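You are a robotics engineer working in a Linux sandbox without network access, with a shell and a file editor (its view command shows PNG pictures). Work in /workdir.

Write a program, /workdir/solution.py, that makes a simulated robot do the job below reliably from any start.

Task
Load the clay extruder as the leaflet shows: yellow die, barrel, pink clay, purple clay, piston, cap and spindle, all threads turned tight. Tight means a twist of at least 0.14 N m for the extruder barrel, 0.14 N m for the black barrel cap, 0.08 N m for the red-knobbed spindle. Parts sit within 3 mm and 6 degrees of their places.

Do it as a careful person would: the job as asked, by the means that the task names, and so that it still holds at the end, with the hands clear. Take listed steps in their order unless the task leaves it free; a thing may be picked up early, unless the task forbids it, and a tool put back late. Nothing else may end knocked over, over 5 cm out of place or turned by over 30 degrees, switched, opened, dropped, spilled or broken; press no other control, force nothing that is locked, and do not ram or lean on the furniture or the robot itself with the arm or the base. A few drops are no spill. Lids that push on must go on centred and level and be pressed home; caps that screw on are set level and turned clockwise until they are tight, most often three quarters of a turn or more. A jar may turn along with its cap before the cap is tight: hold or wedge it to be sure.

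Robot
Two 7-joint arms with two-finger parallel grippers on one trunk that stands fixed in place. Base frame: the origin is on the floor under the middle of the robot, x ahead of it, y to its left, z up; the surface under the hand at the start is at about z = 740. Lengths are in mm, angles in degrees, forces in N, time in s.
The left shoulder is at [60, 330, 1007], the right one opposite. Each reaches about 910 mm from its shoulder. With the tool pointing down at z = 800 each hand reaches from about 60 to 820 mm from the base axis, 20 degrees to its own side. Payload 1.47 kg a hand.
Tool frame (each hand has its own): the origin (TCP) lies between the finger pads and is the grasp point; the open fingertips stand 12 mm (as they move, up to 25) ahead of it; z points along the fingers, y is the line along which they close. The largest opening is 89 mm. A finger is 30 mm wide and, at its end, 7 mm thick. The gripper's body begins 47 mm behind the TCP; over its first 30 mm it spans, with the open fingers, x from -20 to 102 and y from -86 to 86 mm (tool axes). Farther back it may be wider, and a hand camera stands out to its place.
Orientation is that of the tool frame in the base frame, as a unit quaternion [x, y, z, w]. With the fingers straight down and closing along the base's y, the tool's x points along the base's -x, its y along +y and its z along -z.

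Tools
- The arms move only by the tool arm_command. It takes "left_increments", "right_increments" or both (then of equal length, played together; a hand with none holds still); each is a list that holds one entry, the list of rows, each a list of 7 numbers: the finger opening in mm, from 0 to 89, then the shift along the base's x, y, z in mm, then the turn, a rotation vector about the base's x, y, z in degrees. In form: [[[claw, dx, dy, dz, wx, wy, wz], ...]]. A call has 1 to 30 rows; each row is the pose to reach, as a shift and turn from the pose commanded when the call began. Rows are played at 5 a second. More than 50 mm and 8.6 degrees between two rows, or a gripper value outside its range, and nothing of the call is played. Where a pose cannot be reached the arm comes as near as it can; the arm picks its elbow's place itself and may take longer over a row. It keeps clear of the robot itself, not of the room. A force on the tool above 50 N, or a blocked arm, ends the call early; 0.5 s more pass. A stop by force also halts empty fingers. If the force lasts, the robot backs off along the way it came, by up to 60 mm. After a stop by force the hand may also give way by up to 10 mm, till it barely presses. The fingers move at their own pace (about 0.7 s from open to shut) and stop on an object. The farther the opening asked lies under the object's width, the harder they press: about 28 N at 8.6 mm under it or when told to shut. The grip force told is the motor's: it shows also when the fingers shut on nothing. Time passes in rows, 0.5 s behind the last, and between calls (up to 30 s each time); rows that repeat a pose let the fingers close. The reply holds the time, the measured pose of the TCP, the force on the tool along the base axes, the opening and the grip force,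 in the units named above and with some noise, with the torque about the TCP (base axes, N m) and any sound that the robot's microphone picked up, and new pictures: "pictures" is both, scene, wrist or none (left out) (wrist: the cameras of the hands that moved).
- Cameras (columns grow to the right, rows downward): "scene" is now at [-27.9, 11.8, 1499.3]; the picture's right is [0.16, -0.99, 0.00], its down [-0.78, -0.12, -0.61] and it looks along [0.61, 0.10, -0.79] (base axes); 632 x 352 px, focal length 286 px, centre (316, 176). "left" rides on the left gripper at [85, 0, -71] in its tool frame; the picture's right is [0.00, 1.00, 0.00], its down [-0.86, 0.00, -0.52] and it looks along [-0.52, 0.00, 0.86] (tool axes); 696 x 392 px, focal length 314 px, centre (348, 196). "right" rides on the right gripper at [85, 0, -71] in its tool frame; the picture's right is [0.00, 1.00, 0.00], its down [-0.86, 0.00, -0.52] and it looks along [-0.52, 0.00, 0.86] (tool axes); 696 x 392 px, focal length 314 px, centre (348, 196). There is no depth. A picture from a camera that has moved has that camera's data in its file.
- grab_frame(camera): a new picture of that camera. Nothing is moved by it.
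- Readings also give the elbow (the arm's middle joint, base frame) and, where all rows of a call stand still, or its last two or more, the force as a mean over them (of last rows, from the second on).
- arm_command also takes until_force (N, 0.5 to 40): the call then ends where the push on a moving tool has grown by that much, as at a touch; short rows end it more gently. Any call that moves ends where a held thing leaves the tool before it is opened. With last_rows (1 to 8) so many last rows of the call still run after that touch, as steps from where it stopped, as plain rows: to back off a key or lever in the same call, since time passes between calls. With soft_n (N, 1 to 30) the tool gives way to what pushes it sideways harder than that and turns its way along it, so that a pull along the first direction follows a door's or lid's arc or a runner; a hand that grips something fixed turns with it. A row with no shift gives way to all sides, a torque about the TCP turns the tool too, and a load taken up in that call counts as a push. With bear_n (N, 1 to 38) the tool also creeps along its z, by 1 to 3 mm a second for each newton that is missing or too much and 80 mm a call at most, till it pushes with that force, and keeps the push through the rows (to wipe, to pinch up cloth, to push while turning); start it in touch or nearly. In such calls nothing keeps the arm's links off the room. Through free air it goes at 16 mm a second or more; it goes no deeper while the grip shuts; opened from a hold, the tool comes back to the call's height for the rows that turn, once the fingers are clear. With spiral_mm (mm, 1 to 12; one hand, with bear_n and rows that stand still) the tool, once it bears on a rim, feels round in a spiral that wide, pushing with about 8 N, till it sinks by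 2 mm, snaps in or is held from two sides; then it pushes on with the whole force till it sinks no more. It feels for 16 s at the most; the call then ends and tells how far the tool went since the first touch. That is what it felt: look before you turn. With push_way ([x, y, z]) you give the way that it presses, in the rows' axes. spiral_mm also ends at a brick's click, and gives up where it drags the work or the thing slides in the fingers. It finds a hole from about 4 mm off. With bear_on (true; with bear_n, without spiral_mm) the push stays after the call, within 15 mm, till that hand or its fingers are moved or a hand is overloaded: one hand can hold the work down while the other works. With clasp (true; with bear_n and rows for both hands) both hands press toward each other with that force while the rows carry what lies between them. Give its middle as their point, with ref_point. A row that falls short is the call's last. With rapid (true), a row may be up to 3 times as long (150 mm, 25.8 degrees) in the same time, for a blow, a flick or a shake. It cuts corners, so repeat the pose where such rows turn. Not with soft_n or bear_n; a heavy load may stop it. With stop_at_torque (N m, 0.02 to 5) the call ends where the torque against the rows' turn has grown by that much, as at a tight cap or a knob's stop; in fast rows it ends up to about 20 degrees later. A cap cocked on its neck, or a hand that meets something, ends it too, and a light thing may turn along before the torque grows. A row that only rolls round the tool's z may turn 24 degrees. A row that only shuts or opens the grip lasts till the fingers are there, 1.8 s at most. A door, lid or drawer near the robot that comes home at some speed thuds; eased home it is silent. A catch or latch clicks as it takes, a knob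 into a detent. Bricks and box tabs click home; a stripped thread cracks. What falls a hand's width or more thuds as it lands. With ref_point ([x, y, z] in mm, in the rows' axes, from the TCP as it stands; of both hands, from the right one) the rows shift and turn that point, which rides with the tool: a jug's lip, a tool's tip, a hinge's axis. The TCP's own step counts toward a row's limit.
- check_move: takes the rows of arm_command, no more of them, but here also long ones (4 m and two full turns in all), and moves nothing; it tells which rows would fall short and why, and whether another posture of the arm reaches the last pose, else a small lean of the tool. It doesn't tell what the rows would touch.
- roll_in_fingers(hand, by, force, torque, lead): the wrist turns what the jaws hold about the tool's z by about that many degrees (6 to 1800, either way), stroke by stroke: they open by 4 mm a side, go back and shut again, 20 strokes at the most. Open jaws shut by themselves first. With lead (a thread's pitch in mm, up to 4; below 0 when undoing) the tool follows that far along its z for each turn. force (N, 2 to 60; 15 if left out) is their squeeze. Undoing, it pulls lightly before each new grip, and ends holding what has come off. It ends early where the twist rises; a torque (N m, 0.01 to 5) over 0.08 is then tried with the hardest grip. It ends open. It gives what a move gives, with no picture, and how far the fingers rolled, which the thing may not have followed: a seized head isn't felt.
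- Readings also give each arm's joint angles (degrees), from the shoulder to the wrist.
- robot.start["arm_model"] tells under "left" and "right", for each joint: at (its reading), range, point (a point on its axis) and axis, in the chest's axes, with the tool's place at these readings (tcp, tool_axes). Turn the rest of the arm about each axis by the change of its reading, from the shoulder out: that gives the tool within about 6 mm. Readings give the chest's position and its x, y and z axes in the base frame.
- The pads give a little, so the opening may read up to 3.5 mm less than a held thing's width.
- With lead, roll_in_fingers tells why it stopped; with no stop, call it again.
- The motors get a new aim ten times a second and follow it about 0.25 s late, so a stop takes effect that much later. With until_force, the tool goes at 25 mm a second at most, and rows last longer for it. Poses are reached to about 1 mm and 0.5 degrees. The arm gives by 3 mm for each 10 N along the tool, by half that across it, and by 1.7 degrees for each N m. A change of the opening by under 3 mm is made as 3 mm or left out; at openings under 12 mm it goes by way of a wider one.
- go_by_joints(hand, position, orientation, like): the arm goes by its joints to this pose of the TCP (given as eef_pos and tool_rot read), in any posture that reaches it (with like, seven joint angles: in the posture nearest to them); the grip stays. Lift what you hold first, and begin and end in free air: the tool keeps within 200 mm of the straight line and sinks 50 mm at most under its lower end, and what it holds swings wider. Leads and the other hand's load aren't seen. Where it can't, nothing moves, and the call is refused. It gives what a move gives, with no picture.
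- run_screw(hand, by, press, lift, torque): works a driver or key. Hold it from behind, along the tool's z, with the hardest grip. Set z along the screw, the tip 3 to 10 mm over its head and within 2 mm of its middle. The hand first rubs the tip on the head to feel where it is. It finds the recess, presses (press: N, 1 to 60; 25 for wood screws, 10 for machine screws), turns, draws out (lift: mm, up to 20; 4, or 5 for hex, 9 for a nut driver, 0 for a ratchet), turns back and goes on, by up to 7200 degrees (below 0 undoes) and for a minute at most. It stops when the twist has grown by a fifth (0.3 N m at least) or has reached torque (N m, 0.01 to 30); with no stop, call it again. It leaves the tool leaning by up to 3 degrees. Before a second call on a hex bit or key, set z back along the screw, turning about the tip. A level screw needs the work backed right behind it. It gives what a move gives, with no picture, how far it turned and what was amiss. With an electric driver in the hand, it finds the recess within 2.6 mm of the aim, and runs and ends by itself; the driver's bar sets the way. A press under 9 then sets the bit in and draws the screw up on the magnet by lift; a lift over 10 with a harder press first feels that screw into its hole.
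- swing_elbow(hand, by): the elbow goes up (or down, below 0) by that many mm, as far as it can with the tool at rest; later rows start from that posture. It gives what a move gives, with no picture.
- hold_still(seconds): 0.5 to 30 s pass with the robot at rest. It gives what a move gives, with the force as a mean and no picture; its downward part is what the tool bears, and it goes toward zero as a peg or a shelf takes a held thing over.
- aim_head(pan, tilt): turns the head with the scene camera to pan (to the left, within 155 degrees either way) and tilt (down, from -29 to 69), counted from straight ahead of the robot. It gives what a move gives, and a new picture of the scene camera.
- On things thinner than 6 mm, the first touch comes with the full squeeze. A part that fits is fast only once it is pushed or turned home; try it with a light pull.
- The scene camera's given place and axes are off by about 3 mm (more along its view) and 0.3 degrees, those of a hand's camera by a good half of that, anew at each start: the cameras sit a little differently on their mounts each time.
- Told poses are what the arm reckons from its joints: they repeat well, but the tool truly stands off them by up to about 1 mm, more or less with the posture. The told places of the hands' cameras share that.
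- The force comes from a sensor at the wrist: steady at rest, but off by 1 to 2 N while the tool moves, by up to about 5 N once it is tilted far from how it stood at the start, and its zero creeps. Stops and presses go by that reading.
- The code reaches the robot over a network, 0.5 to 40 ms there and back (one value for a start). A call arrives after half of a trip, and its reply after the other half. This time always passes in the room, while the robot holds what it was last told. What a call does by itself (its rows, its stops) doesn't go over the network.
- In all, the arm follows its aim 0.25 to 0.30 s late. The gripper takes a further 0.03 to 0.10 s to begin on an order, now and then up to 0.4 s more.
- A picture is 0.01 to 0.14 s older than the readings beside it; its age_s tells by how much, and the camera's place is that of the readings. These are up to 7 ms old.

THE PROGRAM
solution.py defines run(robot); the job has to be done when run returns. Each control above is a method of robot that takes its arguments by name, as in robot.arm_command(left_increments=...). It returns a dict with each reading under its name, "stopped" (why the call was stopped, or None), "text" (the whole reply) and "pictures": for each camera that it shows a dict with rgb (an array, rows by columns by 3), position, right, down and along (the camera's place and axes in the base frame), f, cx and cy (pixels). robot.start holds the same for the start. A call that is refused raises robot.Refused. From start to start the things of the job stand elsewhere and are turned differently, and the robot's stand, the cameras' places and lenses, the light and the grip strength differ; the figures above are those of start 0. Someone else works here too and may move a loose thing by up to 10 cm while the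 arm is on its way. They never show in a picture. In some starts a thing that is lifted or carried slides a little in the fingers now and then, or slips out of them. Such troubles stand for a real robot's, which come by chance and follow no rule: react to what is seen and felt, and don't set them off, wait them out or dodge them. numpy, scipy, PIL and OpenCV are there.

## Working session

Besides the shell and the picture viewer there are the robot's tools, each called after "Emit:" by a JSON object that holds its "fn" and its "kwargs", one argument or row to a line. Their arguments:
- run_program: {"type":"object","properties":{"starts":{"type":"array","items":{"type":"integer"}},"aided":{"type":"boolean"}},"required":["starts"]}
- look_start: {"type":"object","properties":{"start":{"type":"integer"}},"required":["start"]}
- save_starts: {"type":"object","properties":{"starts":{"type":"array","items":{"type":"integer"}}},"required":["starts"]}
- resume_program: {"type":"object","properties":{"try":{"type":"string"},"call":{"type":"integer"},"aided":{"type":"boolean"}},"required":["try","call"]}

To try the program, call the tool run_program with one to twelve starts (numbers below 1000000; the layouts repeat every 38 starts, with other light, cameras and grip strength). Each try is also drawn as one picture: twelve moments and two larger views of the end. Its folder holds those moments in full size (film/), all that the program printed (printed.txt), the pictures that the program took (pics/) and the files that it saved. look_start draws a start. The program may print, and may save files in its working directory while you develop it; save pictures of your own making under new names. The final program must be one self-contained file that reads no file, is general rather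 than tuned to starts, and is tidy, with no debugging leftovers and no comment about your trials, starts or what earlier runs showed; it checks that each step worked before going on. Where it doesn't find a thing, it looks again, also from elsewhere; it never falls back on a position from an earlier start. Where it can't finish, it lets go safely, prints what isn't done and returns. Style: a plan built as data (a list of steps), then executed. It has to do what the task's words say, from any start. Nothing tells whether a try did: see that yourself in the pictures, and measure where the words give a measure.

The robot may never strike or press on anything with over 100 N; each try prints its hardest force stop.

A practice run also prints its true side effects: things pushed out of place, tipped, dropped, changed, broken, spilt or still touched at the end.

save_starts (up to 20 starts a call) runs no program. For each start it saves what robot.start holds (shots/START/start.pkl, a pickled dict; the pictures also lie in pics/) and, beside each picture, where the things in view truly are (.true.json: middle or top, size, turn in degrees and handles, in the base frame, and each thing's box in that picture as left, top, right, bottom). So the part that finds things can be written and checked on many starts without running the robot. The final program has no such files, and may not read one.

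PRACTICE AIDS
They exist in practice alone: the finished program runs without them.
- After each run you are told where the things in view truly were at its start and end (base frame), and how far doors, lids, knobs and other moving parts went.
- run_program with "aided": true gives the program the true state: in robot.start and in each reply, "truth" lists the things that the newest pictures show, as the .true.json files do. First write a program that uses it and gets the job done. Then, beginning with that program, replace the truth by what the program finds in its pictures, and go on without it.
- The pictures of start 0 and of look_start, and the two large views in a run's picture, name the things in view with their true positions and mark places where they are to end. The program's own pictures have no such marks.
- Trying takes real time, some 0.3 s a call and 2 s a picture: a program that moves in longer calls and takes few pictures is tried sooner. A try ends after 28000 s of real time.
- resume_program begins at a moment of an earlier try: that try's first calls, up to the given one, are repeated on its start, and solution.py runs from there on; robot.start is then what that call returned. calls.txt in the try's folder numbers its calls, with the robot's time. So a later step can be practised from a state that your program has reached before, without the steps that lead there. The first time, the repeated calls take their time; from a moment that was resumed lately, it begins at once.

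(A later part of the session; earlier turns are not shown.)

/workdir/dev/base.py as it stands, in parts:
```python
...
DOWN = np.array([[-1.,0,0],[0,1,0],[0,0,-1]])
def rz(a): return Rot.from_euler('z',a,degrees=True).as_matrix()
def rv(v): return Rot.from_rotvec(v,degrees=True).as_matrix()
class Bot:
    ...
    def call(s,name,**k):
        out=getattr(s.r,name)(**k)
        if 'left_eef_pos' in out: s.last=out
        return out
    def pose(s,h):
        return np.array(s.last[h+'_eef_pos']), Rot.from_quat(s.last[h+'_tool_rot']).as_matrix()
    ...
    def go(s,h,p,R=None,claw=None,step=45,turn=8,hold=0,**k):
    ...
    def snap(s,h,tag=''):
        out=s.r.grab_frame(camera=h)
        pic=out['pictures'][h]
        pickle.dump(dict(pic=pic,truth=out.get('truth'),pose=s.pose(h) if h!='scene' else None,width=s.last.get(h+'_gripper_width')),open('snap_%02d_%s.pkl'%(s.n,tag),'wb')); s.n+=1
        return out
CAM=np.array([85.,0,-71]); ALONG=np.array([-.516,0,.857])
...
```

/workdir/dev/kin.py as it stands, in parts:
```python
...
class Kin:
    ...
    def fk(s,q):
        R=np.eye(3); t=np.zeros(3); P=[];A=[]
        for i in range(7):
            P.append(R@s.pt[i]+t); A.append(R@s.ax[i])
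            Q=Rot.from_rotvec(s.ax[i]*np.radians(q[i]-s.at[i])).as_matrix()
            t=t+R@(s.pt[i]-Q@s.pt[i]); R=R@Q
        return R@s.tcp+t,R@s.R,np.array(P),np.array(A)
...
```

View /workdir/v/d.png

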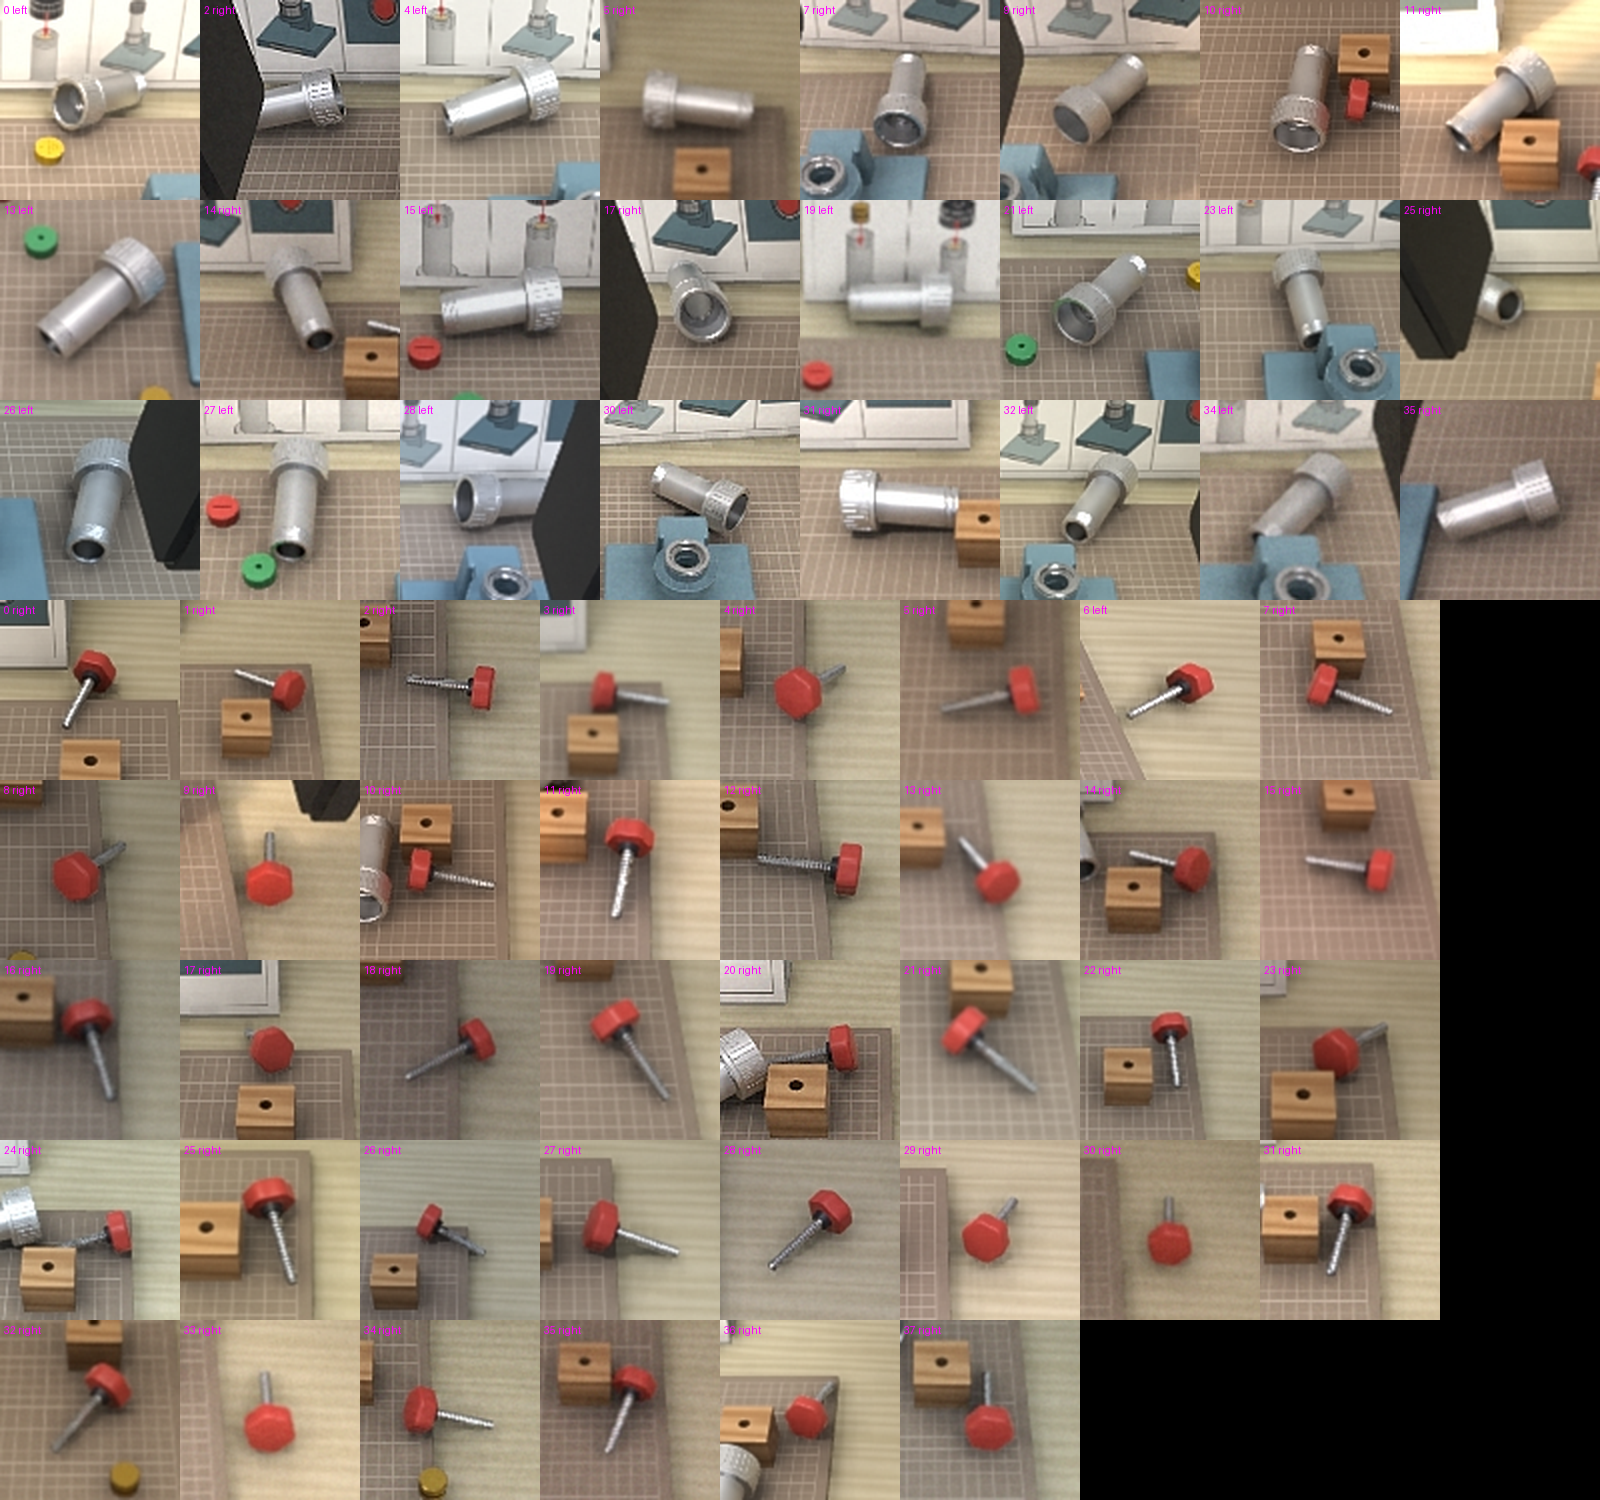

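```bash
cd /workdir; cat > dev/cam1.py <<'E'
import pickle, numpy as np
from scipy.spatial.transform import Rotation as Rot
from PIL import Image
np.set_printoptions(precision=3, suppress=True, linewidth=160)
ims=[]
for i in range(0,12):
    s=pickle.load(open(f'shots/{i}/start.pkl','rb'))
    for h in('left','right'):
        p=s['pictures'][h]; R=Rot.from_quat(s[h+'_tool_rot']).as_matrix()
        print(i,h,R.T@(p['position']-s[h+'_eef_pos']),R.T@p['along'],R.T@p['right'],p['f'],p['cx'],p['cy'],p['rgb'].shape,s[h+'_gripper_width'],s['pictures']['scene']['f'])
s=pickle.load(open(f'runs/004_start3/snap_10_cap.pkl','rb'))
im=np.clip((s['pic']['rgb']/255.)**0.5*255,0,255).astype('uint8')
Image.fromarray(im).crop((40,230,660,392)).resize((1860,486),Image.BICUBIC).save('v/a.png')
E
python3 dev/cam1.py
```

```text
0 left [ 85.099   0.54  -70.9  ] [-0.517  0.     0.856] [-0.001  1.    -0.001] 314.2 348.0 196.0 (392, 696, 3) 88.7 286.5
0 right [ 85.142  -0.242 -71.13 ] [-0.517  0.002  0.856] [ 0.001  1.    -0.002] 314.2 348.0 196.0 (392, 696, 3) 88.7 286.5
1 left [ 85.7     0.029 -70.6  ] [-0.517  0.     0.856] [-0.     1.    -0.001] 314.2 348.0 196.0 (392, 696, 3) 88.8 269.2
1 right [ 85.143  -0.3   -71.23 ] [-0.518 -0.     0.856] [-0.001  1.    -0.   ] 314.2 348.0 196.0 (392, 696, 3) 88.8 269.2
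2 left [ 85.1    -0.259 -70.701] [-0.518 -0.     0.855] [-0.001  1.    -0.   ] 314.2 348.0 196.0 (392, 696, 3) 88.8 249.8
2 right [ 85.058   0.013 -71.471] [-0.518 -0.001  0.855] [-0.001  1.     0.   ] 314.2 348.0 196.0 (392, 696, 3) 88.8 249.8
3 left [ 84.458   0.169 -70.869] [-0.517  0.     0.856] [-0.001  1.    -0.001] 314.2 348.0 196.0 (392, 696, 3) 88.8 232.3
3 right [ 85.     0.17 -71.1 ] [-0.517  0.001  0.856] [-0.     1.    -0.001] 314.2 348.0 196.0 (392, 696, 3) 88.8 232.3
4 left [ 85.501  -0.529 -70.9  ] [-0.517  0.001  0.856] [-0.001  1.    -0.001] 314.2 348.0 196.0 (392, 696, 3) 89.0 236.2
4 right [ 85.3    -0.029 -71.6  ] [-0.518 -0.     0.856] [-0.001  1.    -0.   ] 314.2 348.0 196.0 (392, 696, 3) 89.0 236.2
5 left [ 84.458   0.358 -71.07 ] [-0.516  0.001  0.857] [ 0.001  1.    -0.001] 314.2 348.0 196.0 (392, 696, 3) 88.7 268.8
5 right [ 85.257   0.098 -71.571] [-0.516  0.001  0.857] [0.002 1.    0.   ] 314.2 348.0 196.0 (392, 696, 3) 88.7 268.8
6 left [ 84.6    -0.031 -70.9  ] [-0.519  0.     0.855] [ 0.  1. -0.] 314.2 348.0 196.0 (392, 696, 3) 88.8 275.5
6 right [ 85.2   0.2 -71.4] [-0.519  0.001  0.855] [ 0.002  1.    -0.   ] 314.2 348.0 196.0 (392, 696, 3) 88.8 275.5
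7 left [ 85.2   0.5 -70.8] [-0.517 -0.     0.856] [-0.001  1.    -0.   ] 314.2 348.0 196.0 (392, 696, 3) 88.8 260.6
7 right [ 85.3   0.  -71.3] [-0.518  0.     0.855] [ 0.  1. -0.] 314.2 348.0 196.0 (392, 696, 3) 88.8 260.6
8 left [ 85.299   0.571 -70.8  ] [-0.516  0.001  0.856] [-0.     1.    -0.001] 314.2 348.0 196.0 (392, 696, 3) 89.0 229.9
8 right [ 85.2     0.157 -71.4  ] [-0.518  0.001  0.855] [ 0.     1.    -0.001] 314.2 348.0 196.0 (392, 696, 3) 89.0 229.9
9 left [ 84.459   0.331 -70.969] [-0.517 -0.002  0.856] [-0.001  1.     0.002] 314.2 348.0 196.0 (392, 696, 3) 88.8 224.8
9 right [ 84.858   0.342 -71.169] [-0.518 -0.003  0.856] [-0.001  1.     0.002] 314.2 348.0 196.0 (392, 696, 3) 88.8 224.8
10 left [ 85.1   0.9 -70.9] [-0.518  0.     0.855] [-0.001  1.    -0.   ] 314.2 348.0 196.0 (392, 696, 3) 88.8 281.4
10 right [ 84.9   -0.13 -71.5 ] [-0.519 -0.001  0.855] [-0.001  1.     0.   ] 314.2 348.0 196.0 (392, 696, 3) 88.8 281.4
11 left [ 85.199   0.57  -70.7  ] [-0.518 -0.     0.856] [-0.002  1.    -0.001] 314.2 348.0 196.0 (392, 696, 3) 88.8 239.9
11 right [ 85.     0.17 -71.4 ] [-0.518  0.     0.856] [-0.001  1.    -0.001] 314.2 348.0 196.0 (392, 696, 3) 88.8 239.9
```

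View /workdir/v/a.png

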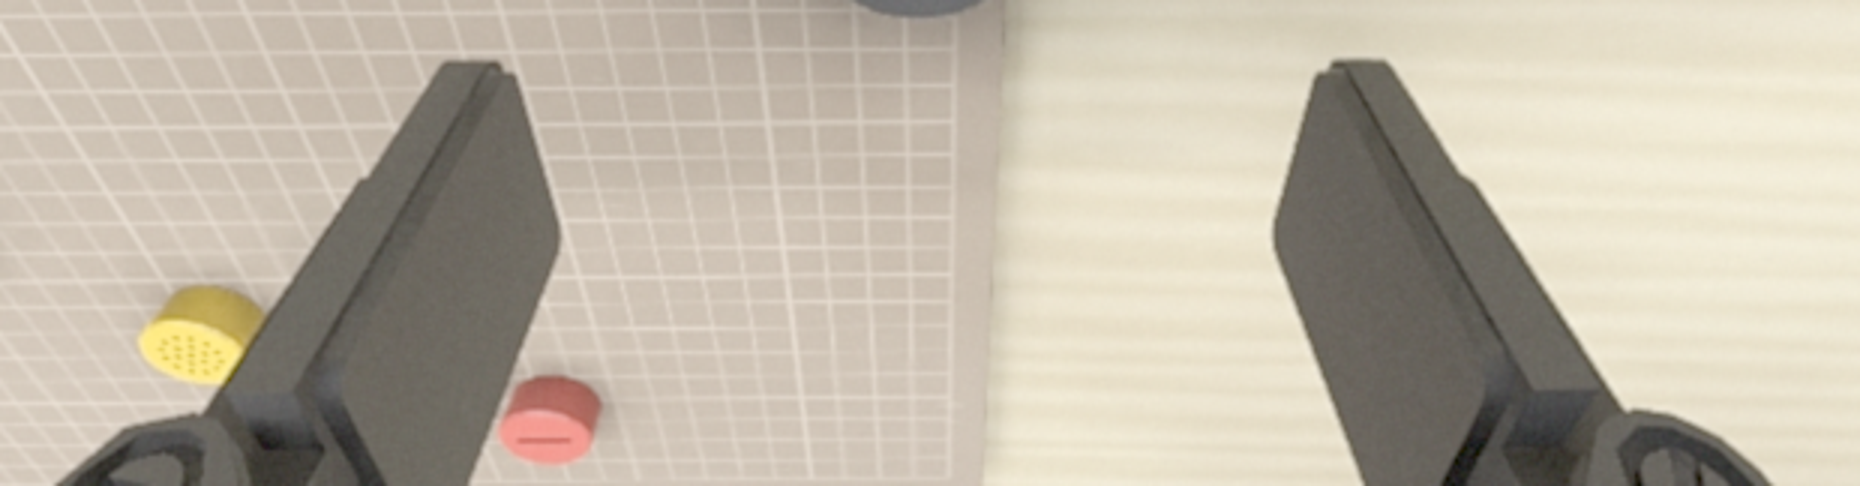

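```bash
cd /workdir; cat > dev/cam2.py <<'E'
import pickle, numpy as np, glob, cv2
from scipy.spatial.transform import Rotation as Rot
from scipy import ndimage as ndi
np.set_printoptions(precision=3, suppress=True, linewidth=160)
for f in sorted(glob.glob('runs/004_start3/snap*.pkl')):
    d=pickle.load(open(f,'rb')); p=d['pic']; t,R=d['pose']
    print(f[-16:],R.T@(p['position']-t),R.T@p['along'],R.T@p['right'],p['age_s'])
def edge(g,p0,n):
    t=np.arange(-9,9.01,.25); 
    v=np.mean([ndi.map_coordinates(g,[p0[1]+t*n[1]+k*n[0],p0[0]+t*n[0]-k*n[1]],order=1) for k in(-1,0,1)],0)
    d=np.gradient(ndi.gaussian_filter1d(v,2)); k=np.argmax(d[1:-1])+1
    return t[k]+.25*(d[k-1]-d[k+1])/(2*(d[k-1]-2*d[k]+d[k+1]))
for i in range(0,14):
    s=pickle.load(open(f'shots/{i}/start.pkl','rb'))
    for h in('left','right'):
        g=s['pictures'][h]['rgb'].astype(float).mean(2)
        print(i,h,s[h+'_gripper_width'],np.array([edge(g,p,n) for p,n in [((197,251),(0,-1)),((493,251),(0,-1)),((220,283),(1,0)),((471,283),(-1,0)),((212,350),(1,0)),((480,350),(-1,0))]]))
E
python3 dev/cam2.py
```

```text
nap_00_stand.pkl [ 84.525   0.042 -70.594] [-0.518  0.     0.856] [ 0.  1. -0.] 0.037
nap_01_stand.pkl [ 84.475   0.3   -71.108] [-0.517  0.001  0.856] [ 0.001  1.    -0.001] 0.042
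nap_02_stand.pkl [ 84.304   1.038 -71.426] [-0.518  0.001  0.856] [ 0.001  1.    -0.   ] 0.034
nap_03_stand.pkl [ 85.218   0.469 -70.675] [-0.516  0.002  0.857] [ 0.     1.    -0.002] 0.05
p_04_leaflet.pkl [ 84.77    0.244 -70.421] [-0.517  0.     0.856] [-0.     1.    -0.001] 0.046
p_05_leaflet.pkl [ 84.489   0.589 -70.571] [-0.516  0.001  0.856] [-0.001  1.    -0.001] 0.05
p_06_leaflet.pkl [ 84.608  -0.003 -70.683] [-0.516 -0.001  0.856] [-0.001  1.    -0.   ] 0.055
ap_07_barrel.pkl [ 84.742  -0.25  -70.831] [-0.518  0.001  0.855] [ 0.001  1.    -0.001] 0.026
/snap_08_die.pkl [ 84.742   0.35  -71.031] [-0.517  0.     0.856] [-0.001  1.    -0.001] 0.04
snap_09_slug.pkl [ 84.844   0.588 -71.027] [-0.517 -0.     0.856] [-0.001  1.    -0.001] 0.036
/snap_10_cap.pkl [ 84.629  -0.033 -70.893] [-0.517  0.002  0.856] [ 0.002  1.    -0.001] 0.035
ap_11_piston.pkl [ 84.699   0.428 -70.701] [-0.516  0.     0.856] [-0.     1.    -0.001] 0.045
p_12_spindle.pkl [ 85.     0.17 -71.3 ] [-0.517 -0.     0.856] [-0.  1.  0.] 0.042
p_13_spindle.pkl [ 84.842   0.154 -71.186] [-0.517  0.     0.856] [-0.  1. -0.] 0.042
0 left 88.7 [ 1.268  0.553  4.837 -1.773  4.48  -0.844]
0 right 88.7 [0.385 0.063 3.327 3.431 2.702 4.486]
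1 left 88.8 [0.339 0.431 2.548 3.251 2.419 3.814]
1 right 88.8 [ 0.558  1.347  7.711 -0.126  7.351 -0.517]
2 left 88.8 [1.468 2.467 5.538 2.561 4.522 1.966]
2 right 88.8 [-3.226 -4.404  0.666 -3.811  3.708  0.091]
3 left 88.8 [ 1.299  1.825  0.119  1.315 -0.323  1.787]
3 right 88.8 [-1.131 -1.284  4.311 -1.272  4.872  0.549]
4 left 89.0 [1.66  1.392 2.593 1.172 2.088 1.488]
4 right 89.0 [5.459 6.462 5.45  5.678 1.502 2.736]
5 left 88.7 [-2.282  4.359 -7.922 -1.153  8.378 -3.9  ]
5 right 88.7 [-0.209 -0.082  4.58   1.886  4.754  2.343]
6 left 88.8 [ 4.527  4.381  1.686  2.759 -0.737  2.052]
6 right 88.8 [5.503 5.693 4.136 5.024 0.549 2.354]
7 left 88.8 [-2.434 -2.178 -2.326  4.125 -0.798  6.963]
7 right 88.8 [ 0.62   2.029  5.29  -0.504  5.348 -0.862]
8 left 89.0 [ 6.43   6.448  7.429 -2.23   4.421 -4.819]
8 right 89.0 [0.596 0.479 5.947 0.629 5.529 1.326]
9 left 88.8 [3.405 4.299 5.47  3.678 3.166 1.856]
9 right 88.8 [3.331 4.527 8.319 7.005 5.106 4.612]
10 left 88.8 [-1.606 -1.201  7.544 -2.904  7.894 -1.648]
10 right 88.8 [ 0.565  0.523  2.535 -5.755  3.636 -3.834]
11 left 88.8 [ 1.393  3.202  8.436  0.38   8.165 -1.403]
11 right 88.8 [0.181 0.143 6.517 1.937 6.042 2.733]
12 left 89.0 [ 8.463 -5.393  8.378  5.051  2.458  0.128]
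12 right 89.0 [5.555 5.584 7.072 7.783 2.551 4.406]
13 left 88.8 [ 7.413  7.806  4.553 -0.843  0.475 -4.493]
13 right 88.8 [ 6.025  7.195  8.151 -2.147  4.833 -5.955]
```

```bash
cd /workdir; cat > dev/cam3.py <<'E'
import pickle, numpy as np, glob, cv2
from scipy.spatial.transform import Rotation as Rot
from scipy import ndimage as ndi
from scipy.optimize import least_squares
np.set_printoptions(precision=2, suppress=True, linewidth=160)
S=[pickle.load(open(f'shots/{i}/start.pkl','rb')) for i in range(40)]
for h in ('left','right'):
    P=np.array([Rot.from_quat(s[h+'_tool_rot']).as_matrix().T@(s['pictures'][h]['position']-s[h+'_eef_pos']) for s in S])
    A=np.array([Rot.from_quat(s[h+'_tool_rot']).as_matrix().T@(s['pictures'][h]['along']) for s in S])
    print(h,P.mean(0),P.std(0),np.degrees(np.arctan2(-A[:,0],A[:,2])).mean())
a=np.radians(31.17); C=np.array([85,0,-71.]); AX=np.array([[0,1,0],[-np.cos(a),0,-np.sin(a)],[-np.sin(a),0,np.cos(a)]])
def proj(P,d):
    q=(P-C-d[:3])@(AX@Rot.from_rotvec(d[3:],degrees=True).as_matrix().T).T
    return q[...,:2]/q[...,2:]*314.2+[347.5,195.5]
def segs(g,w):
    # g: ztip, xnear, ypad-tip z, xfar, thickness, ypad
    zt,zp,xf,th,yp,zp2=g; y=w/2
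    out=[]
    for s in(1,-1):
        out+= [([15,s*(y+2.5),zt],[15,s*(y+5.5),zt],(0,-1)),
               ([11,s*(y+yp),zp],[-11,s*(y+yp),zp2],(-s,0)),
               ([xf,s*(y+yp),7],[xf,s*(y+yp),-20],(-s,0)),
               ([15,s*(y+th),9],[15,s*(y+th),-2],(s,0))]
    return out
def pts(g,w):
    return np.array([np.linspace(a,b,8) for a,b,_ in segs(g,w)])
def normals(uv,g,w):
    t=uv[:,-1]-uv[:,0]; n=np.c_[t[:,1],-t[:,0]]; n/=np.linalg.norm(n,axis=1)[:,None]
    return n*np.sign((n*np.array([k for _,_,k in segs(g,w)])).sum(1))[:,None]
def measure(img,g,w,d,reach):
    uv=proj(pts(g,w),d); n=normals(uv,g,w); t=np.arange(-reach,reach+.01,.25)
    X=uv[:,:,None]+n[:,None,None]*t[:,None]
    v=ndi.map_coordinates(img,[X[...,1],X[...,0]],order=1,mode='nearest')
    dv=ndi.gaussian_filter1d(v,2.5,axis=2,order=1,mode='nearest'); k=dv[...,1:-1].argmax(2)+1
    f=lambda o:np.take_along_axis(dv,(k+o)[...,None],2)[...,0]
    off=t[k]+.25*np.clip((f(-1)-f(1))/(2*(f(-1)-2*f(0)+f(1))-1e-9),-1,1)
    return uv+n[:,None]*off[...,None],n
g=np.array([12,11,-14,7,0,11.]); 
I=[(s['pictures'][h]['rgb'].astype(float).mean(2),88.8) for s in S for h in('left','right')]
D=np.zeros((len(I),6)); sig=np.array([1.5]*3+[.12]*3)
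for it,reach in enumerate([12,6,3,3,3,3]):
    M=[measure(np.minimum(im,110) if it==0 else im,g,w,d,reach) for (im,w),d in zip(I,D)]
    def res(k,g,d): return ((proj(pts(g,I[k][1]),d)-M[k][0])*M[k][1][:,None]).sum(2).ravel()
    for rep in range(2):
        for k in range(len(I)):
            D[k]=least_squares(lambda d:np.r_[res(k,g,d)/.4,d/sig],D[k],loss='soft_l1').x
        D-=D.mean(0)
        g=least_squares(lambda g:np.concatenate([res(k,g,D[k]) for k in range(len(I))]),g,loss='soft_l1',f_scale=.3).x
    r=np.array([res(k,g,D[k]) for k in range(len(I))])
    print(it,g,'D std',D.std(0),'med res',np.median(abs(r)),'worst',np.median(abs(r),1).max())
print(np.median(r,0).reshape(8,8)); print(D[::2].mean(0),D[1::2].mean(0)); print(D[:8])
E
python3 dev/cam3.py
```

```text
left [ 85.07  -0.08 -70.91] [0.49 0.49 0.15] 31.13228778940619
right [ 85.     0.01 -71.33] [0.21 0.22 0.18] 31.136763574479325
0 [ 10.01  10.06 -14.05   7.5    0.02   9.99] D std [1.36 1.01 1.72 0.07 0.13 0.11] med res 0.4215377418702554 worst 0.7079061342114654
1 [ 10.23  10.9  -15.2    7.64   0.36  10.82] D std [1.36 0.97 1.76 0.07 0.04 0.08] med res 0.41967735086041025 worst 0.48032441502183315
2 [ 10.23  11.18 -15.54   7.64   0.51  11.08] D std [1.37 0.97 1.75 0.07 0.04 0.08] med res 0.41594486078024184 worst 0.46897613991751175
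3 [ 10.23  11.27 -15.66   7.64   0.56  11.17] D std [1.38 0.97 1.76 0.07 0.04 0.08] med res 0.41439283470099614 worst 0.4817172513375487
4 [ 10.23  11.27 -15.66   7.64   0.56  11.17] D std [1.38 0.98 1.76 0.07 0.04 0.08] med res 0.4133082594948785 worst 0.47665409202409037
5 [ 10.23  11.28 -15.67   7.64   0.56  11.17] D std [1.38 0.98 1.75 0.07 0.04 0.08] med res 0.41324985521191426 worst 0.47544989533410564
[[ 0.02  0.04 -0.02 -0.05 -0.05 -0.04 -0.05 -0.05]
 [ 0.51  0.5   0.5   0.51  0.52  0.45  0.45  0.5 ]
 [ 0.59  0.61  0.63  0.65  0.65  0.66  0.75  0.25]
 [-0.36 -0.43 -0.43 -0.46 -0.48 -0.52 -0.51 -0.53]
 [ 0.06  0.04  0.02  0.01 -0.   -0.    0.02  0.02]
 [-0.43 -0.43 -0.45 -0.45 -0.45 -0.48 -0.45 -0.45]
 [-0.37 -0.34 -0.39 -0.41 -0.41 -0.42 -0.43 -0.71]
 [ 0.52  0.49  0.47  0.44  0.44  0.45  0.46  0.43]]
[-0.07 -0.22  0.18 -0.02 -0.   -0.01] [ 0.07  0.22 -0.18  0.02  0.    0.01]
[[-0.28 -0.35  1.09  0.05  0.02 -0.09]
 [ 1.13  0.78 -0.01  0.03 -0.01 -0.14]
 [ 0.72  0.9   0.26 -0.04 -0.01 -0.01]
 [ 0.92 -0.51 -0.42 -0.03 -0.    0.05]
 [ 0.82  0.15 -0.53 -0.17 -0.06  0.07]
 [-0.34  0.28  3.22  0.08 -0.03  0.06]
 [-1.01  1.02  1.62 -0.08  0.01  0.03]
 [ 0.65  0.04  1.05  0.08  0.02 -0.02]]
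```

```bash
cd /workdir; ls . dev runs
```

```text
.:
dev
pics
runs
shots
solution.py
start0
tab.py
tab.txt
tab2.py
v

dev:
base.py
cam1.py
cam2.py
cam3.py
crops.py
e1.py
kin.py

runs:
003_start5
004_start3
```

```bash
cd /workdir; cat >> dev/base.py <<'E'
def R_(ax,a): return Rot.from_euler(ax,np.asarray(a)[...,None] if np.ndim(a) else a)
def postures(h,p,R,S=None):
    sg=-1 if h=='left' else 1
    S=np.array([60,-sg*330,1007.])
    e=np.array([52.5,0,293]); f=np.array([-77.5,0,342.5])
    q7=np.radians(np.tile(np.arange(-170,171,4.),2)); br=np.repeat([1,-1],len(q7)//2)
    R6=Rot.from_matrix(R)*R_('z',np.pi-q7)
    w=np.asarray(p)-R6.apply([-76,0,246.8])-S
    c=((w**2).sum(1)-e@e-f@f)/(2*np.linalg.norm(e)*np.linalg.norm(f))
    q4=np.arctan2(e[0],e[2])-np.arctan2(f[0],f[2])+np.arccos(np.clip(c,-1,1))
    w4=R_('y',-q4).apply(e)+f; w6=R6.inv().apply(w)
    k=w4[:,2]/np.hypot(w6[:,0],w6[:,2])
    q6=-np.arctan2(w6[:,0],w6[:,2])+br*np.arccos(np.clip(k,-1,1))
    v=R_('y',q6).apply(w6); q5=np.arctan2(0,w4[:,0])-np.arctan2(v[:,1],v[:,0])
    R3=R6*R_('y',-q6)*R_('z',-q5)*R_('y',-q4)
    a=R3.as_euler('ZYZ'); rest=np.c_[q4,q5,q6,q7]
    q=np.r_[np.c_[a,rest],np.c_[a*[1,-1,1]+[np.pi,0,np.pi],rest]]
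    q=(np.degrees(q)*[sg,1,sg,1,sg,1,sg]+180)%360-180
    el=np.tile(S+R3.apply(e),(2,1)); ok=np.tile((abs(c)<1)&(abs(k)<1),2)
    lo=np.array([-175,-116,-175,-3+23,-175,-95,-175]); hi=np.array([175,118,175,181,175,178,175])
    mar=np.minimum(q-lo,hi-q).min(1); ok&=mar>0
    return q[ok],el[ok],mar[ok]
def best(h,p,R):
    q,el,mar=postures(h,p,R)
    if not len(q): return None
    cost=-el[:,2]/5+np.maximum(0,40-mar)*2+.1*abs(q[:,2])+.1*abs(q[:,4])
    return q[cost.argmin()]
def tool(az,pitch=0):
    """camera azimuth az; pitch leans the fingers away from the camera side (90: level, camera on top... sign)"""
    return rz(az-180)@rv([0,pitch,0])@DOWN
def jump(b,h,p,R):
    q=best(h,p,R)
    try:
        out=b.call('go_by_joints',hand=h,position=list(map(float,p)),orientation=list(map(float,Rot.from_matrix(R).as_quat())),like=list(map(float,q)))
    except b.r.Refused as e:
        print('REFUSED',h,p,q,e); return
    print('jump',h,np.array(p),'err',b.pose(h)[0]-p,'want',q.round(),'got',out[h+'_joint angles'],out['stopped'],out['time'])
    return out
E
cat > dev/t.py <<'E'
exec(open('dev/base.py').read())
from kin import Kin
st=pickle.load(open('shots/3/start.pkl','rb'))
import time
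for h in('left','right'):
    K=Kin(st['arm_model'][h])
    for p,R in [([590,0,900],tool(0)),([590,0,900],tool(90)),([590,0,900],tool(180)),([590,0,900],tool(0,90)),([590,0,900],tool(90,90)),([590,0,900],tool(-90,90))]:
        t=time.time(); q=best(h,p,R); t=time.time()-t
        if q is None: print(h,'none');continue
        P,Q,_,_=K.fk(q); print(h,q,P,abs(Q-R).max().round(3),'x',R[:,0],'z',R[:,2],round(t,3))
E
PYTHONPATH=dev python3 dev/t.py
```

```text
left [35.9 33.6 -5.4 81.7  3.3 64.9 30. ] [590.1   0.1 900. ] 0.0 x [1. 0. 0.] z [ 0.  0. -1.] 0.002
left [ 31.7  33.5   0.3  81.7  -0.2  64.8 122. ] [590.1   0.1 900. ] 0.0 x [-0.  1.  0.] z [ 0.  0. -1.] 0.001
left [   4.7   39.4   38.4   80.8  -25.1   68.5 -134. ] [590.1   0.1 900. ] 0.0 x [-1.  0.  0.] z [ 0.  0. -1.] 0.001
left [ 84.4  65.3 -38.8 111.4  66.7 -54.7   6. ] [590.    0.1 900. ] 0.0 x [0. 0. 1.] z [ 1.  0. -0.] 0.001
left none
left [  44.9   50.8  -43.9  105.4  120.5  108.  -138. ] [589.9   0.1 899.9] 0.0 x [ 0. -0.  1.] z [ 0. -1. -0.] 0.001
right [35.9 33.6 -5.4 81.7  3.3 64.9 30. ] [589.9  -0.  900.1] 0.0 x [1. 0. 0.] z [ 0.  0. -1.] 0.001
right [ 31.7  33.5   0.3  81.7  -0.2  64.8 -58. ] [590.   -0.1 900.1] 0.0 x [-0.  1.  0.] z [ 0.  0. -1.] 0.001
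right [   4.7   39.4   38.4   80.8  -25.1   68.5 -134. ] [590.    0.1 900.1] 0.0 x [-1.  0.  0.] z [ 0.  0. -1.] 0.001
right [ 84.4  65.3 -38.8 111.4  66.7 -54.7   6. ] [590.    0.  899.9] 0.0 x [0. 0. 1.] z [ 1.  0. -0.] 0.001
right [  44.9   50.8  -43.9  105.4  120.5  108.  -138. ] [590.    0.1 900. ] 0.0 x [-0.  0.  1.] z [-0.  1. -0.] 0.001
right none
```

```bash
cd /workdir; cat > dev/e2.py <<'E'
def vw(target,dist,az,pitch):
    R=tool(az,pitch); return np.array(target)-R@(CAM+ALONG*dist),R
def run(robot):
    b=Bot(robot)
    T={t['name']:np.array(t['centre']) for t in robot.start['truth']}
    jump(b,'right',[400,-330,1000],tool(0)); jump(b,'left',[400,330,1000],tool(0))
    h='left'; top=np.array([T['extruder stand'][0]+8,T['extruder stand'][1],817])
    for az in (-32,58,-122):
        b.go(h,[top[0],top[1],950],tool(az)) if az==-32 else None
        b.go(h,top+[0,0,45],tool(az)); b.snap(h,'boss')
    for k in range(4):
        o=b.call('hold_still',seconds=0.5); pic=robot.grab_frame(camera=h)['pictures'][h] if k<3 else pic
        print(o['left_eef_pos'],o['left_tool_rot'],pic['position'],pic['along'],o['left_wrist_force'],o['left_torque'],o['left_gripper_width'])
    print(o['text'])
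    b.go(h,*vw(top,160,-32,28)); b.snap(h,'bosstop')
    b.go(h,*vw(top+[0,0,10],170,-120,-35)); b.snap(h,'bossside')
    b.go(h,[top[0],top[1],950],tool(-32))
    p,R=vw(T['black barrel cap'],175,90,-25); b.go(h,p+[0,0,80],R); b.go(h,p,R); b.snap(h,'cap')
    b.go(h,[450,150,960],tool(0)); b.go(h,[400,330,1000],tool(0))
    h='right'
    for n,d,az,pi in [('extruder barrel',190,30,28),('extruder barrel',190,-60,0),('red-knobbed spindle',180,-60,28),('red-knobbed spindle',180,60,0),('brass piston',170,-60,-25)]:
        p,R=vw(T[n],d,az,pi); b.go(h,[p[0],p[1],920],R); b.go(h,p,R); b.snap(h,n.split()[-1]); b.go(h,[p[0],p[1],920],R)
    b.go(h,[450,-100,1000],tool(0),claw=89)
    # the left camera looks at the right gripper
    p,R=vw([450,-100,1080],330,-90,90); jump(b,'left',p,R); b.snap('left','grip_side')
    b.go(h,[450,-100,1000],tool(90)); b.snap('left','grip_front')
    b.go(h,[450,-100,1000],tool(-90),claw=30,hold=4); b.snap('left','grip_back30')
    b.go(h,[450,-100,1000],tool(0),claw=30,hold=4); b.snap('left','grip_side30')
E
cat dev/base.py dev/e2.py > solution.py
```

```text
(no output)
```

Emit:
{"fn": "run_program", "kwargs": {
  "starts": [35],
  "aided": true
}}

```text
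start 35: the program ran to its end; ended at 73 s after 55 calls; force stops 0; side effects: none; picture: runs/005_start35/film.png
truly, at the start (base frame, mm): yellow hair die middle [584.0, 117.0, 754.0], turned 112.0 degrees; pink clay slug middle [447.0, 69.0, 760.0], turned -2.0 degrees; purple clay slug middle [455.0, -222.0, 760.0], turned -76.0 degrees; brass piston middle [510.0, -104.0, 757.0], turned 83.0 degrees; extruder barrel middle [609.0, -116.0, 768.0], turned 147.0 degrees; black barrel cap middle [432.0, 156.0, 755.0], turned 38.0 degrees; red-knobbed spindle middle [614.0, -265.0, 760.0], turned -166.0 degrees; extruder stand middle [581.0, 0.0, 783.0], turned -90.0 degrees; brown work board middle [595.0, 0.0, 759.0], turned -90.0 degrees; green rope die middle [640.0, 155.0, 754.0], turned -90.0 degrees; red ribbon die middle [695.0, 185.0, 754.0], turned -90.0 degrees
truly, at the end (base frame, mm): yellow hair die middle [584.0, 117.0, 754.0], turned 112.0 degrees; pink clay slug middle [447.0, 69.0, 760.0], turned -2.0 degrees; purple clay slug middle [455.0, -222.0, 760.0], turned -76.0 degrees; brass piston middle [510.0, -104.0, 757.0], turned 83.0 degrees; extruder barrel middle [609.0, -116.0, 768.0], turned 147.0 degrees; black barrel cap middle [432.0, 156.0, 755.0], turned 38.0 degrees; red-knobbed spindle middle [614.0, -265.0, 760.0], turned -166.0 degrees; extruder stand middle [581.0, 0.0, 783.0], turned -90.0 degrees; brown work board middle [595.0, 0.0, 759.0], turned -90.0 degrees; green rope die middle [640.0, 155.0, 754.0], turned -90.0 degrees; red ribbon die middle [695.0, 185.0, 754.0], turned -90.0 degrees
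] 0.26 F [0.3, 0.1, -0.3] T [-0.01, 0.04, 0.0] w 88.8 0.1 J [21.3, 25.6, -1.5, 90.9, 0.7, 63.5, 79.8] None t 42.5
go right [ 597.93 -237.17  920.  ] err [-0.43  0.37  1.3 ] 0.58 F [0.3, 0.4, 0.2] T [-0.05, 0.06, -0.05] w 88.8 0.0 J [29.2, 13.6, -10.9, 112.2, -31.8, 52.7, 97.4] None t 43.8
go right [ 597.93 -237.17  837.21] err [ 1.07 -0.53 -0.41] 0.44 F [0.3, 0.2, -0.2] T [-0.04, 0.05, -0.04] w 88.8 0.0 J [29.0, 22.4, -11.9, 114.7, -34.8, 43.3, 104.2] None t 44.8
go right [ 597.93 -237.17  920.  ] err [-1.33  0.27  0.  ] 0.09 F [0.4, 0.1, 0.0] T [-0.02, 0.08, -0.05] w 88.8 0.0 J [29.2, 13.9, -10.8, 111.9, -31.7, 53.2, 97.8] None t 45.7
go right [ 617.94 -258.18  920.  ] err [ 0.46 -0.22 -0.4 ] 0.11 F [0.5, -0.6, 0.0] T [0.09, 0.07, 0.01] w 88.8 0.1 J [3.7, 20.1, 4.2, 99.0, -1.7, 61.0, -51.6] None t 49.5
go right [ 617.94 -258.18  843.26] err [ 0.66 -0.22  0.84] 0.15 F [0.5, -0.1, 0.5] T [0.02, 0.07, 0.0] w 88.8 0.1 J [3.7, 25.5, 4.1, 104.1, -2.3, 50.4, -51.0] None t 50.4
go right [ 617.94 -258.18  920.  ] err [-0.64  0.38 -1.5 ] 0.10 F [0.1, -0.3, -0.4] T [0.05, 0.02, 0.0] w 88.8 0.0 J [3.4, 19.9, 4.6, 99.3, -1.8, 60.8, -51.3] None t 51.4
go right [ 527.02 -133.47  920.  ] err [ 0.18 -0.53  0.3 ] 0.30 F [0.5, -0.8, 0.0] T [0.13, 0.06, 0.03] w 88.8 0.0 J [15.2, 14.5, -2.5, 107.8, 26.5, 67.5, 60.3] None t 55.1
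go right [ 527.02 -133.47  823.54] err [-0.12  0.07  1.26] 0.16 F [0.4, -0.3, 0.8] T [0.01, 0.02, 0.03] w 88.8 0.1 J [14.9, 23.2, -1.2, 112.1, 30.0, 56.2, 54.1] None t 56.2
go right [ 527.02 -133.47  920.  ] err [ 0.08  0.17 -1.  ] 0.11 F [0.8, -0.3, -0.3] T [0.07, 0.09, 0.05] w 88.8 0.0 J [14.8, 14.9, -2.1, 107.5, 26.5, 67.8, 60.3] None t 57.4
go right [ 450 -100 1000] err [-0.4 -0.2 -0.3] 0.16 F [0.5, -0.5, -0.4] T [0.07, 0.07, 0.0] w 88.8 0.0 J [23.8, -4.6, 6.5, 116.6, 0.6, 67.8, 30.1] None t 59.7
jump left [ 450.    111.81 1165.28] err [0.   0.09 0.32] want [  53.  -21.  -50.  132.   78.   78. -118.] got [50.7, -20.2, -48.3, 132.2, 78.6, 79.1, -118.0] None 62.4
go right [ 450 -100 1000] err [ 0.  -0.1  0.1] 0.24 F [0.4, -0.4, -0.1] T [0.07, 0.05, 0.0] w 88.8 0.0 J [26.3, -4.6, 4.1, 116.6, 0.4, 67.7, -59.9] None t 65.3
go right [ 450 -100 1000] err [ 0.6  0.  -0.2] 8.77 F [0.2, -0.8, -0.2] T [0.11, 0.02, 0.0] w 30.0 0.1 J [161.7, -102.4, -41.3, 108.2, -87.4, 139.4, -175.6] None t 71.8
go right [ 450 -100 1000] err [0.5 0.  0.2] 98.92 F [0.2, -0.5, -0.1] T [0.08, 0.02, 0.0] w 30.0 0.0 J [161.7, -102.2, -41.4, 108.2, -87.4, 139.4, -175.5] None t 72.6
```

```bash
cd /workdir; cut -c1-230 runs/005_start35/printed.txt | head -16; cat > dev/sheet.py <<'E'
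import sys,pickle,glob,numpy as np
from PIL import Image, ImageDraw
def sheet(ims,out,cols):
    w=max(i.width for i in ims); h=max(i.height for i in ims)
    M=Image.new('RGB',(w*cols,h*((len(ims)+cols-1)//cols)))
    for k,i in enumerate(ims): M.paste(i,((k%cols)*w,(k//cols)*h))
    M.save(out)
def load(run,n): return pickle.load(open(glob.glob(f'runs/{run}*/snap_{n:02d}_*')[0],'rb'))
E
PYTHONPATH=dev python3 -c "
from sheet import *
sheet([Image.fromarray(load('005',n)['pic']['rgb']).crop((248,96,448,296)).resize((500,500),Image.BICUBIC) for n in [0,3,4,5,6,7,8,9,10]],'v/a.png',3)
sheet([Image.fromarray(load('005',n)['pic']['rgb']).rotate(180) for n in [11,12,13,14]],'v/b.png',2)
"
```

```text
jump right [ 400 -330 1000] err [ 0.1  0.2 -0.5] want [ -5. -27.   4. 137.   2.  70.  -2.] got [-4.7, -26.6, 4.0, 136.8, 1.9, 69.8, -1.8] None 3.5
jump left [ 400  330 1000] err [-0.3  0.1  0.4] want [  5. -27.  -4. 137.  -2.  70.   2.] got [4.2, -26.7, -3.5, 136.8, -1.8, 69.8, 2.0] None 7.1
go left [589.   0. 950.] err [-0.4 -1.1 -1.4] 0.40 F [0.0, -0.6, -0.1] T [0.04, 0.01, -0.01] w 88.8 0.0 J [23.2, 32.4, 12.5, 76.1, -6.7, 72.6, 3.6] None t 9.5
go left [589.   0. 862.] err [1.  0.6 1.6] 0.17 F [-0.1, 0.1, 0.6] T [-0.02, -0.02, -0.01] w 88.8 0.0 J [23.0, 35.9, 11.7, 84.7, -7.8, 60.0, 4.3] None t 10.5
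go left [589.   0. 862.] err [-0.2  0.7 -0.3] 0.30 F [-0.1, 0.2, 0.3] T [-0.04, -0.02, 0.0] w 88.8 0.1 J [35.4, 35.6, -4.6, 84.8, 3.2, 59.9, 88.2] None t 13.4
go left [589.   0. 862.] err [ 0.4  0.7 -0.7] 60.29 F [-0.4, -0.1, -0.2] T [0.01, -0.06, 0.0] w 88.8 0.0 J [77.6, 80.9, -95.0, 79.0, 81.7, 96.9, 175.4] None t 17.9
[589.6, 1.3, 861.1] [0.02, 1.0, 0.002, -0.002] [504.5   4.1 932.8] [ 0.51 -0.02 -0.86] [-0.4, 0.0, 0.0] [0.0, -0.06, 0.0] 88.8
[589.6, 1.3, 861.1] [0.02, 1.0, 0.002, -0.002] [504.5   4.1 932.7] [ 0.51 -0.02 -0.86] [-0.4, -0.1, -0.1] [0.01, -0.06, 0.0] 88.8
[589.6, 1.3, 861.1] [0.02, 1.0, 0.002, -0.002] [504.5   4.1 932.7] [ 0.51 -0.02 -0.86] [-0.3, 0.0, -0.1] [-0.01, -0.06, 0.0] 88.8
[589.6, 1.3, 861.1] [0.02, 1.0, 0.002, -0.002] [504.5   4.1 932.7] [ 0.51 -0.02 -0.86] [-0.3, -0.1, 0.2] [0.01, -0.05, 0.0] 88.8
time: 22.0
left_eef_pos: [589.6, 1.3, 861.1]
left_tool_rot: [0.02, 1.0, 0.002, -0.002]
left_wrist_force: [-0.3, -0.1, 0.2]
left_mean force: [-0.27, -0.05, 0.01]
left_torque: [0.01, -0.05, 0.0]
```

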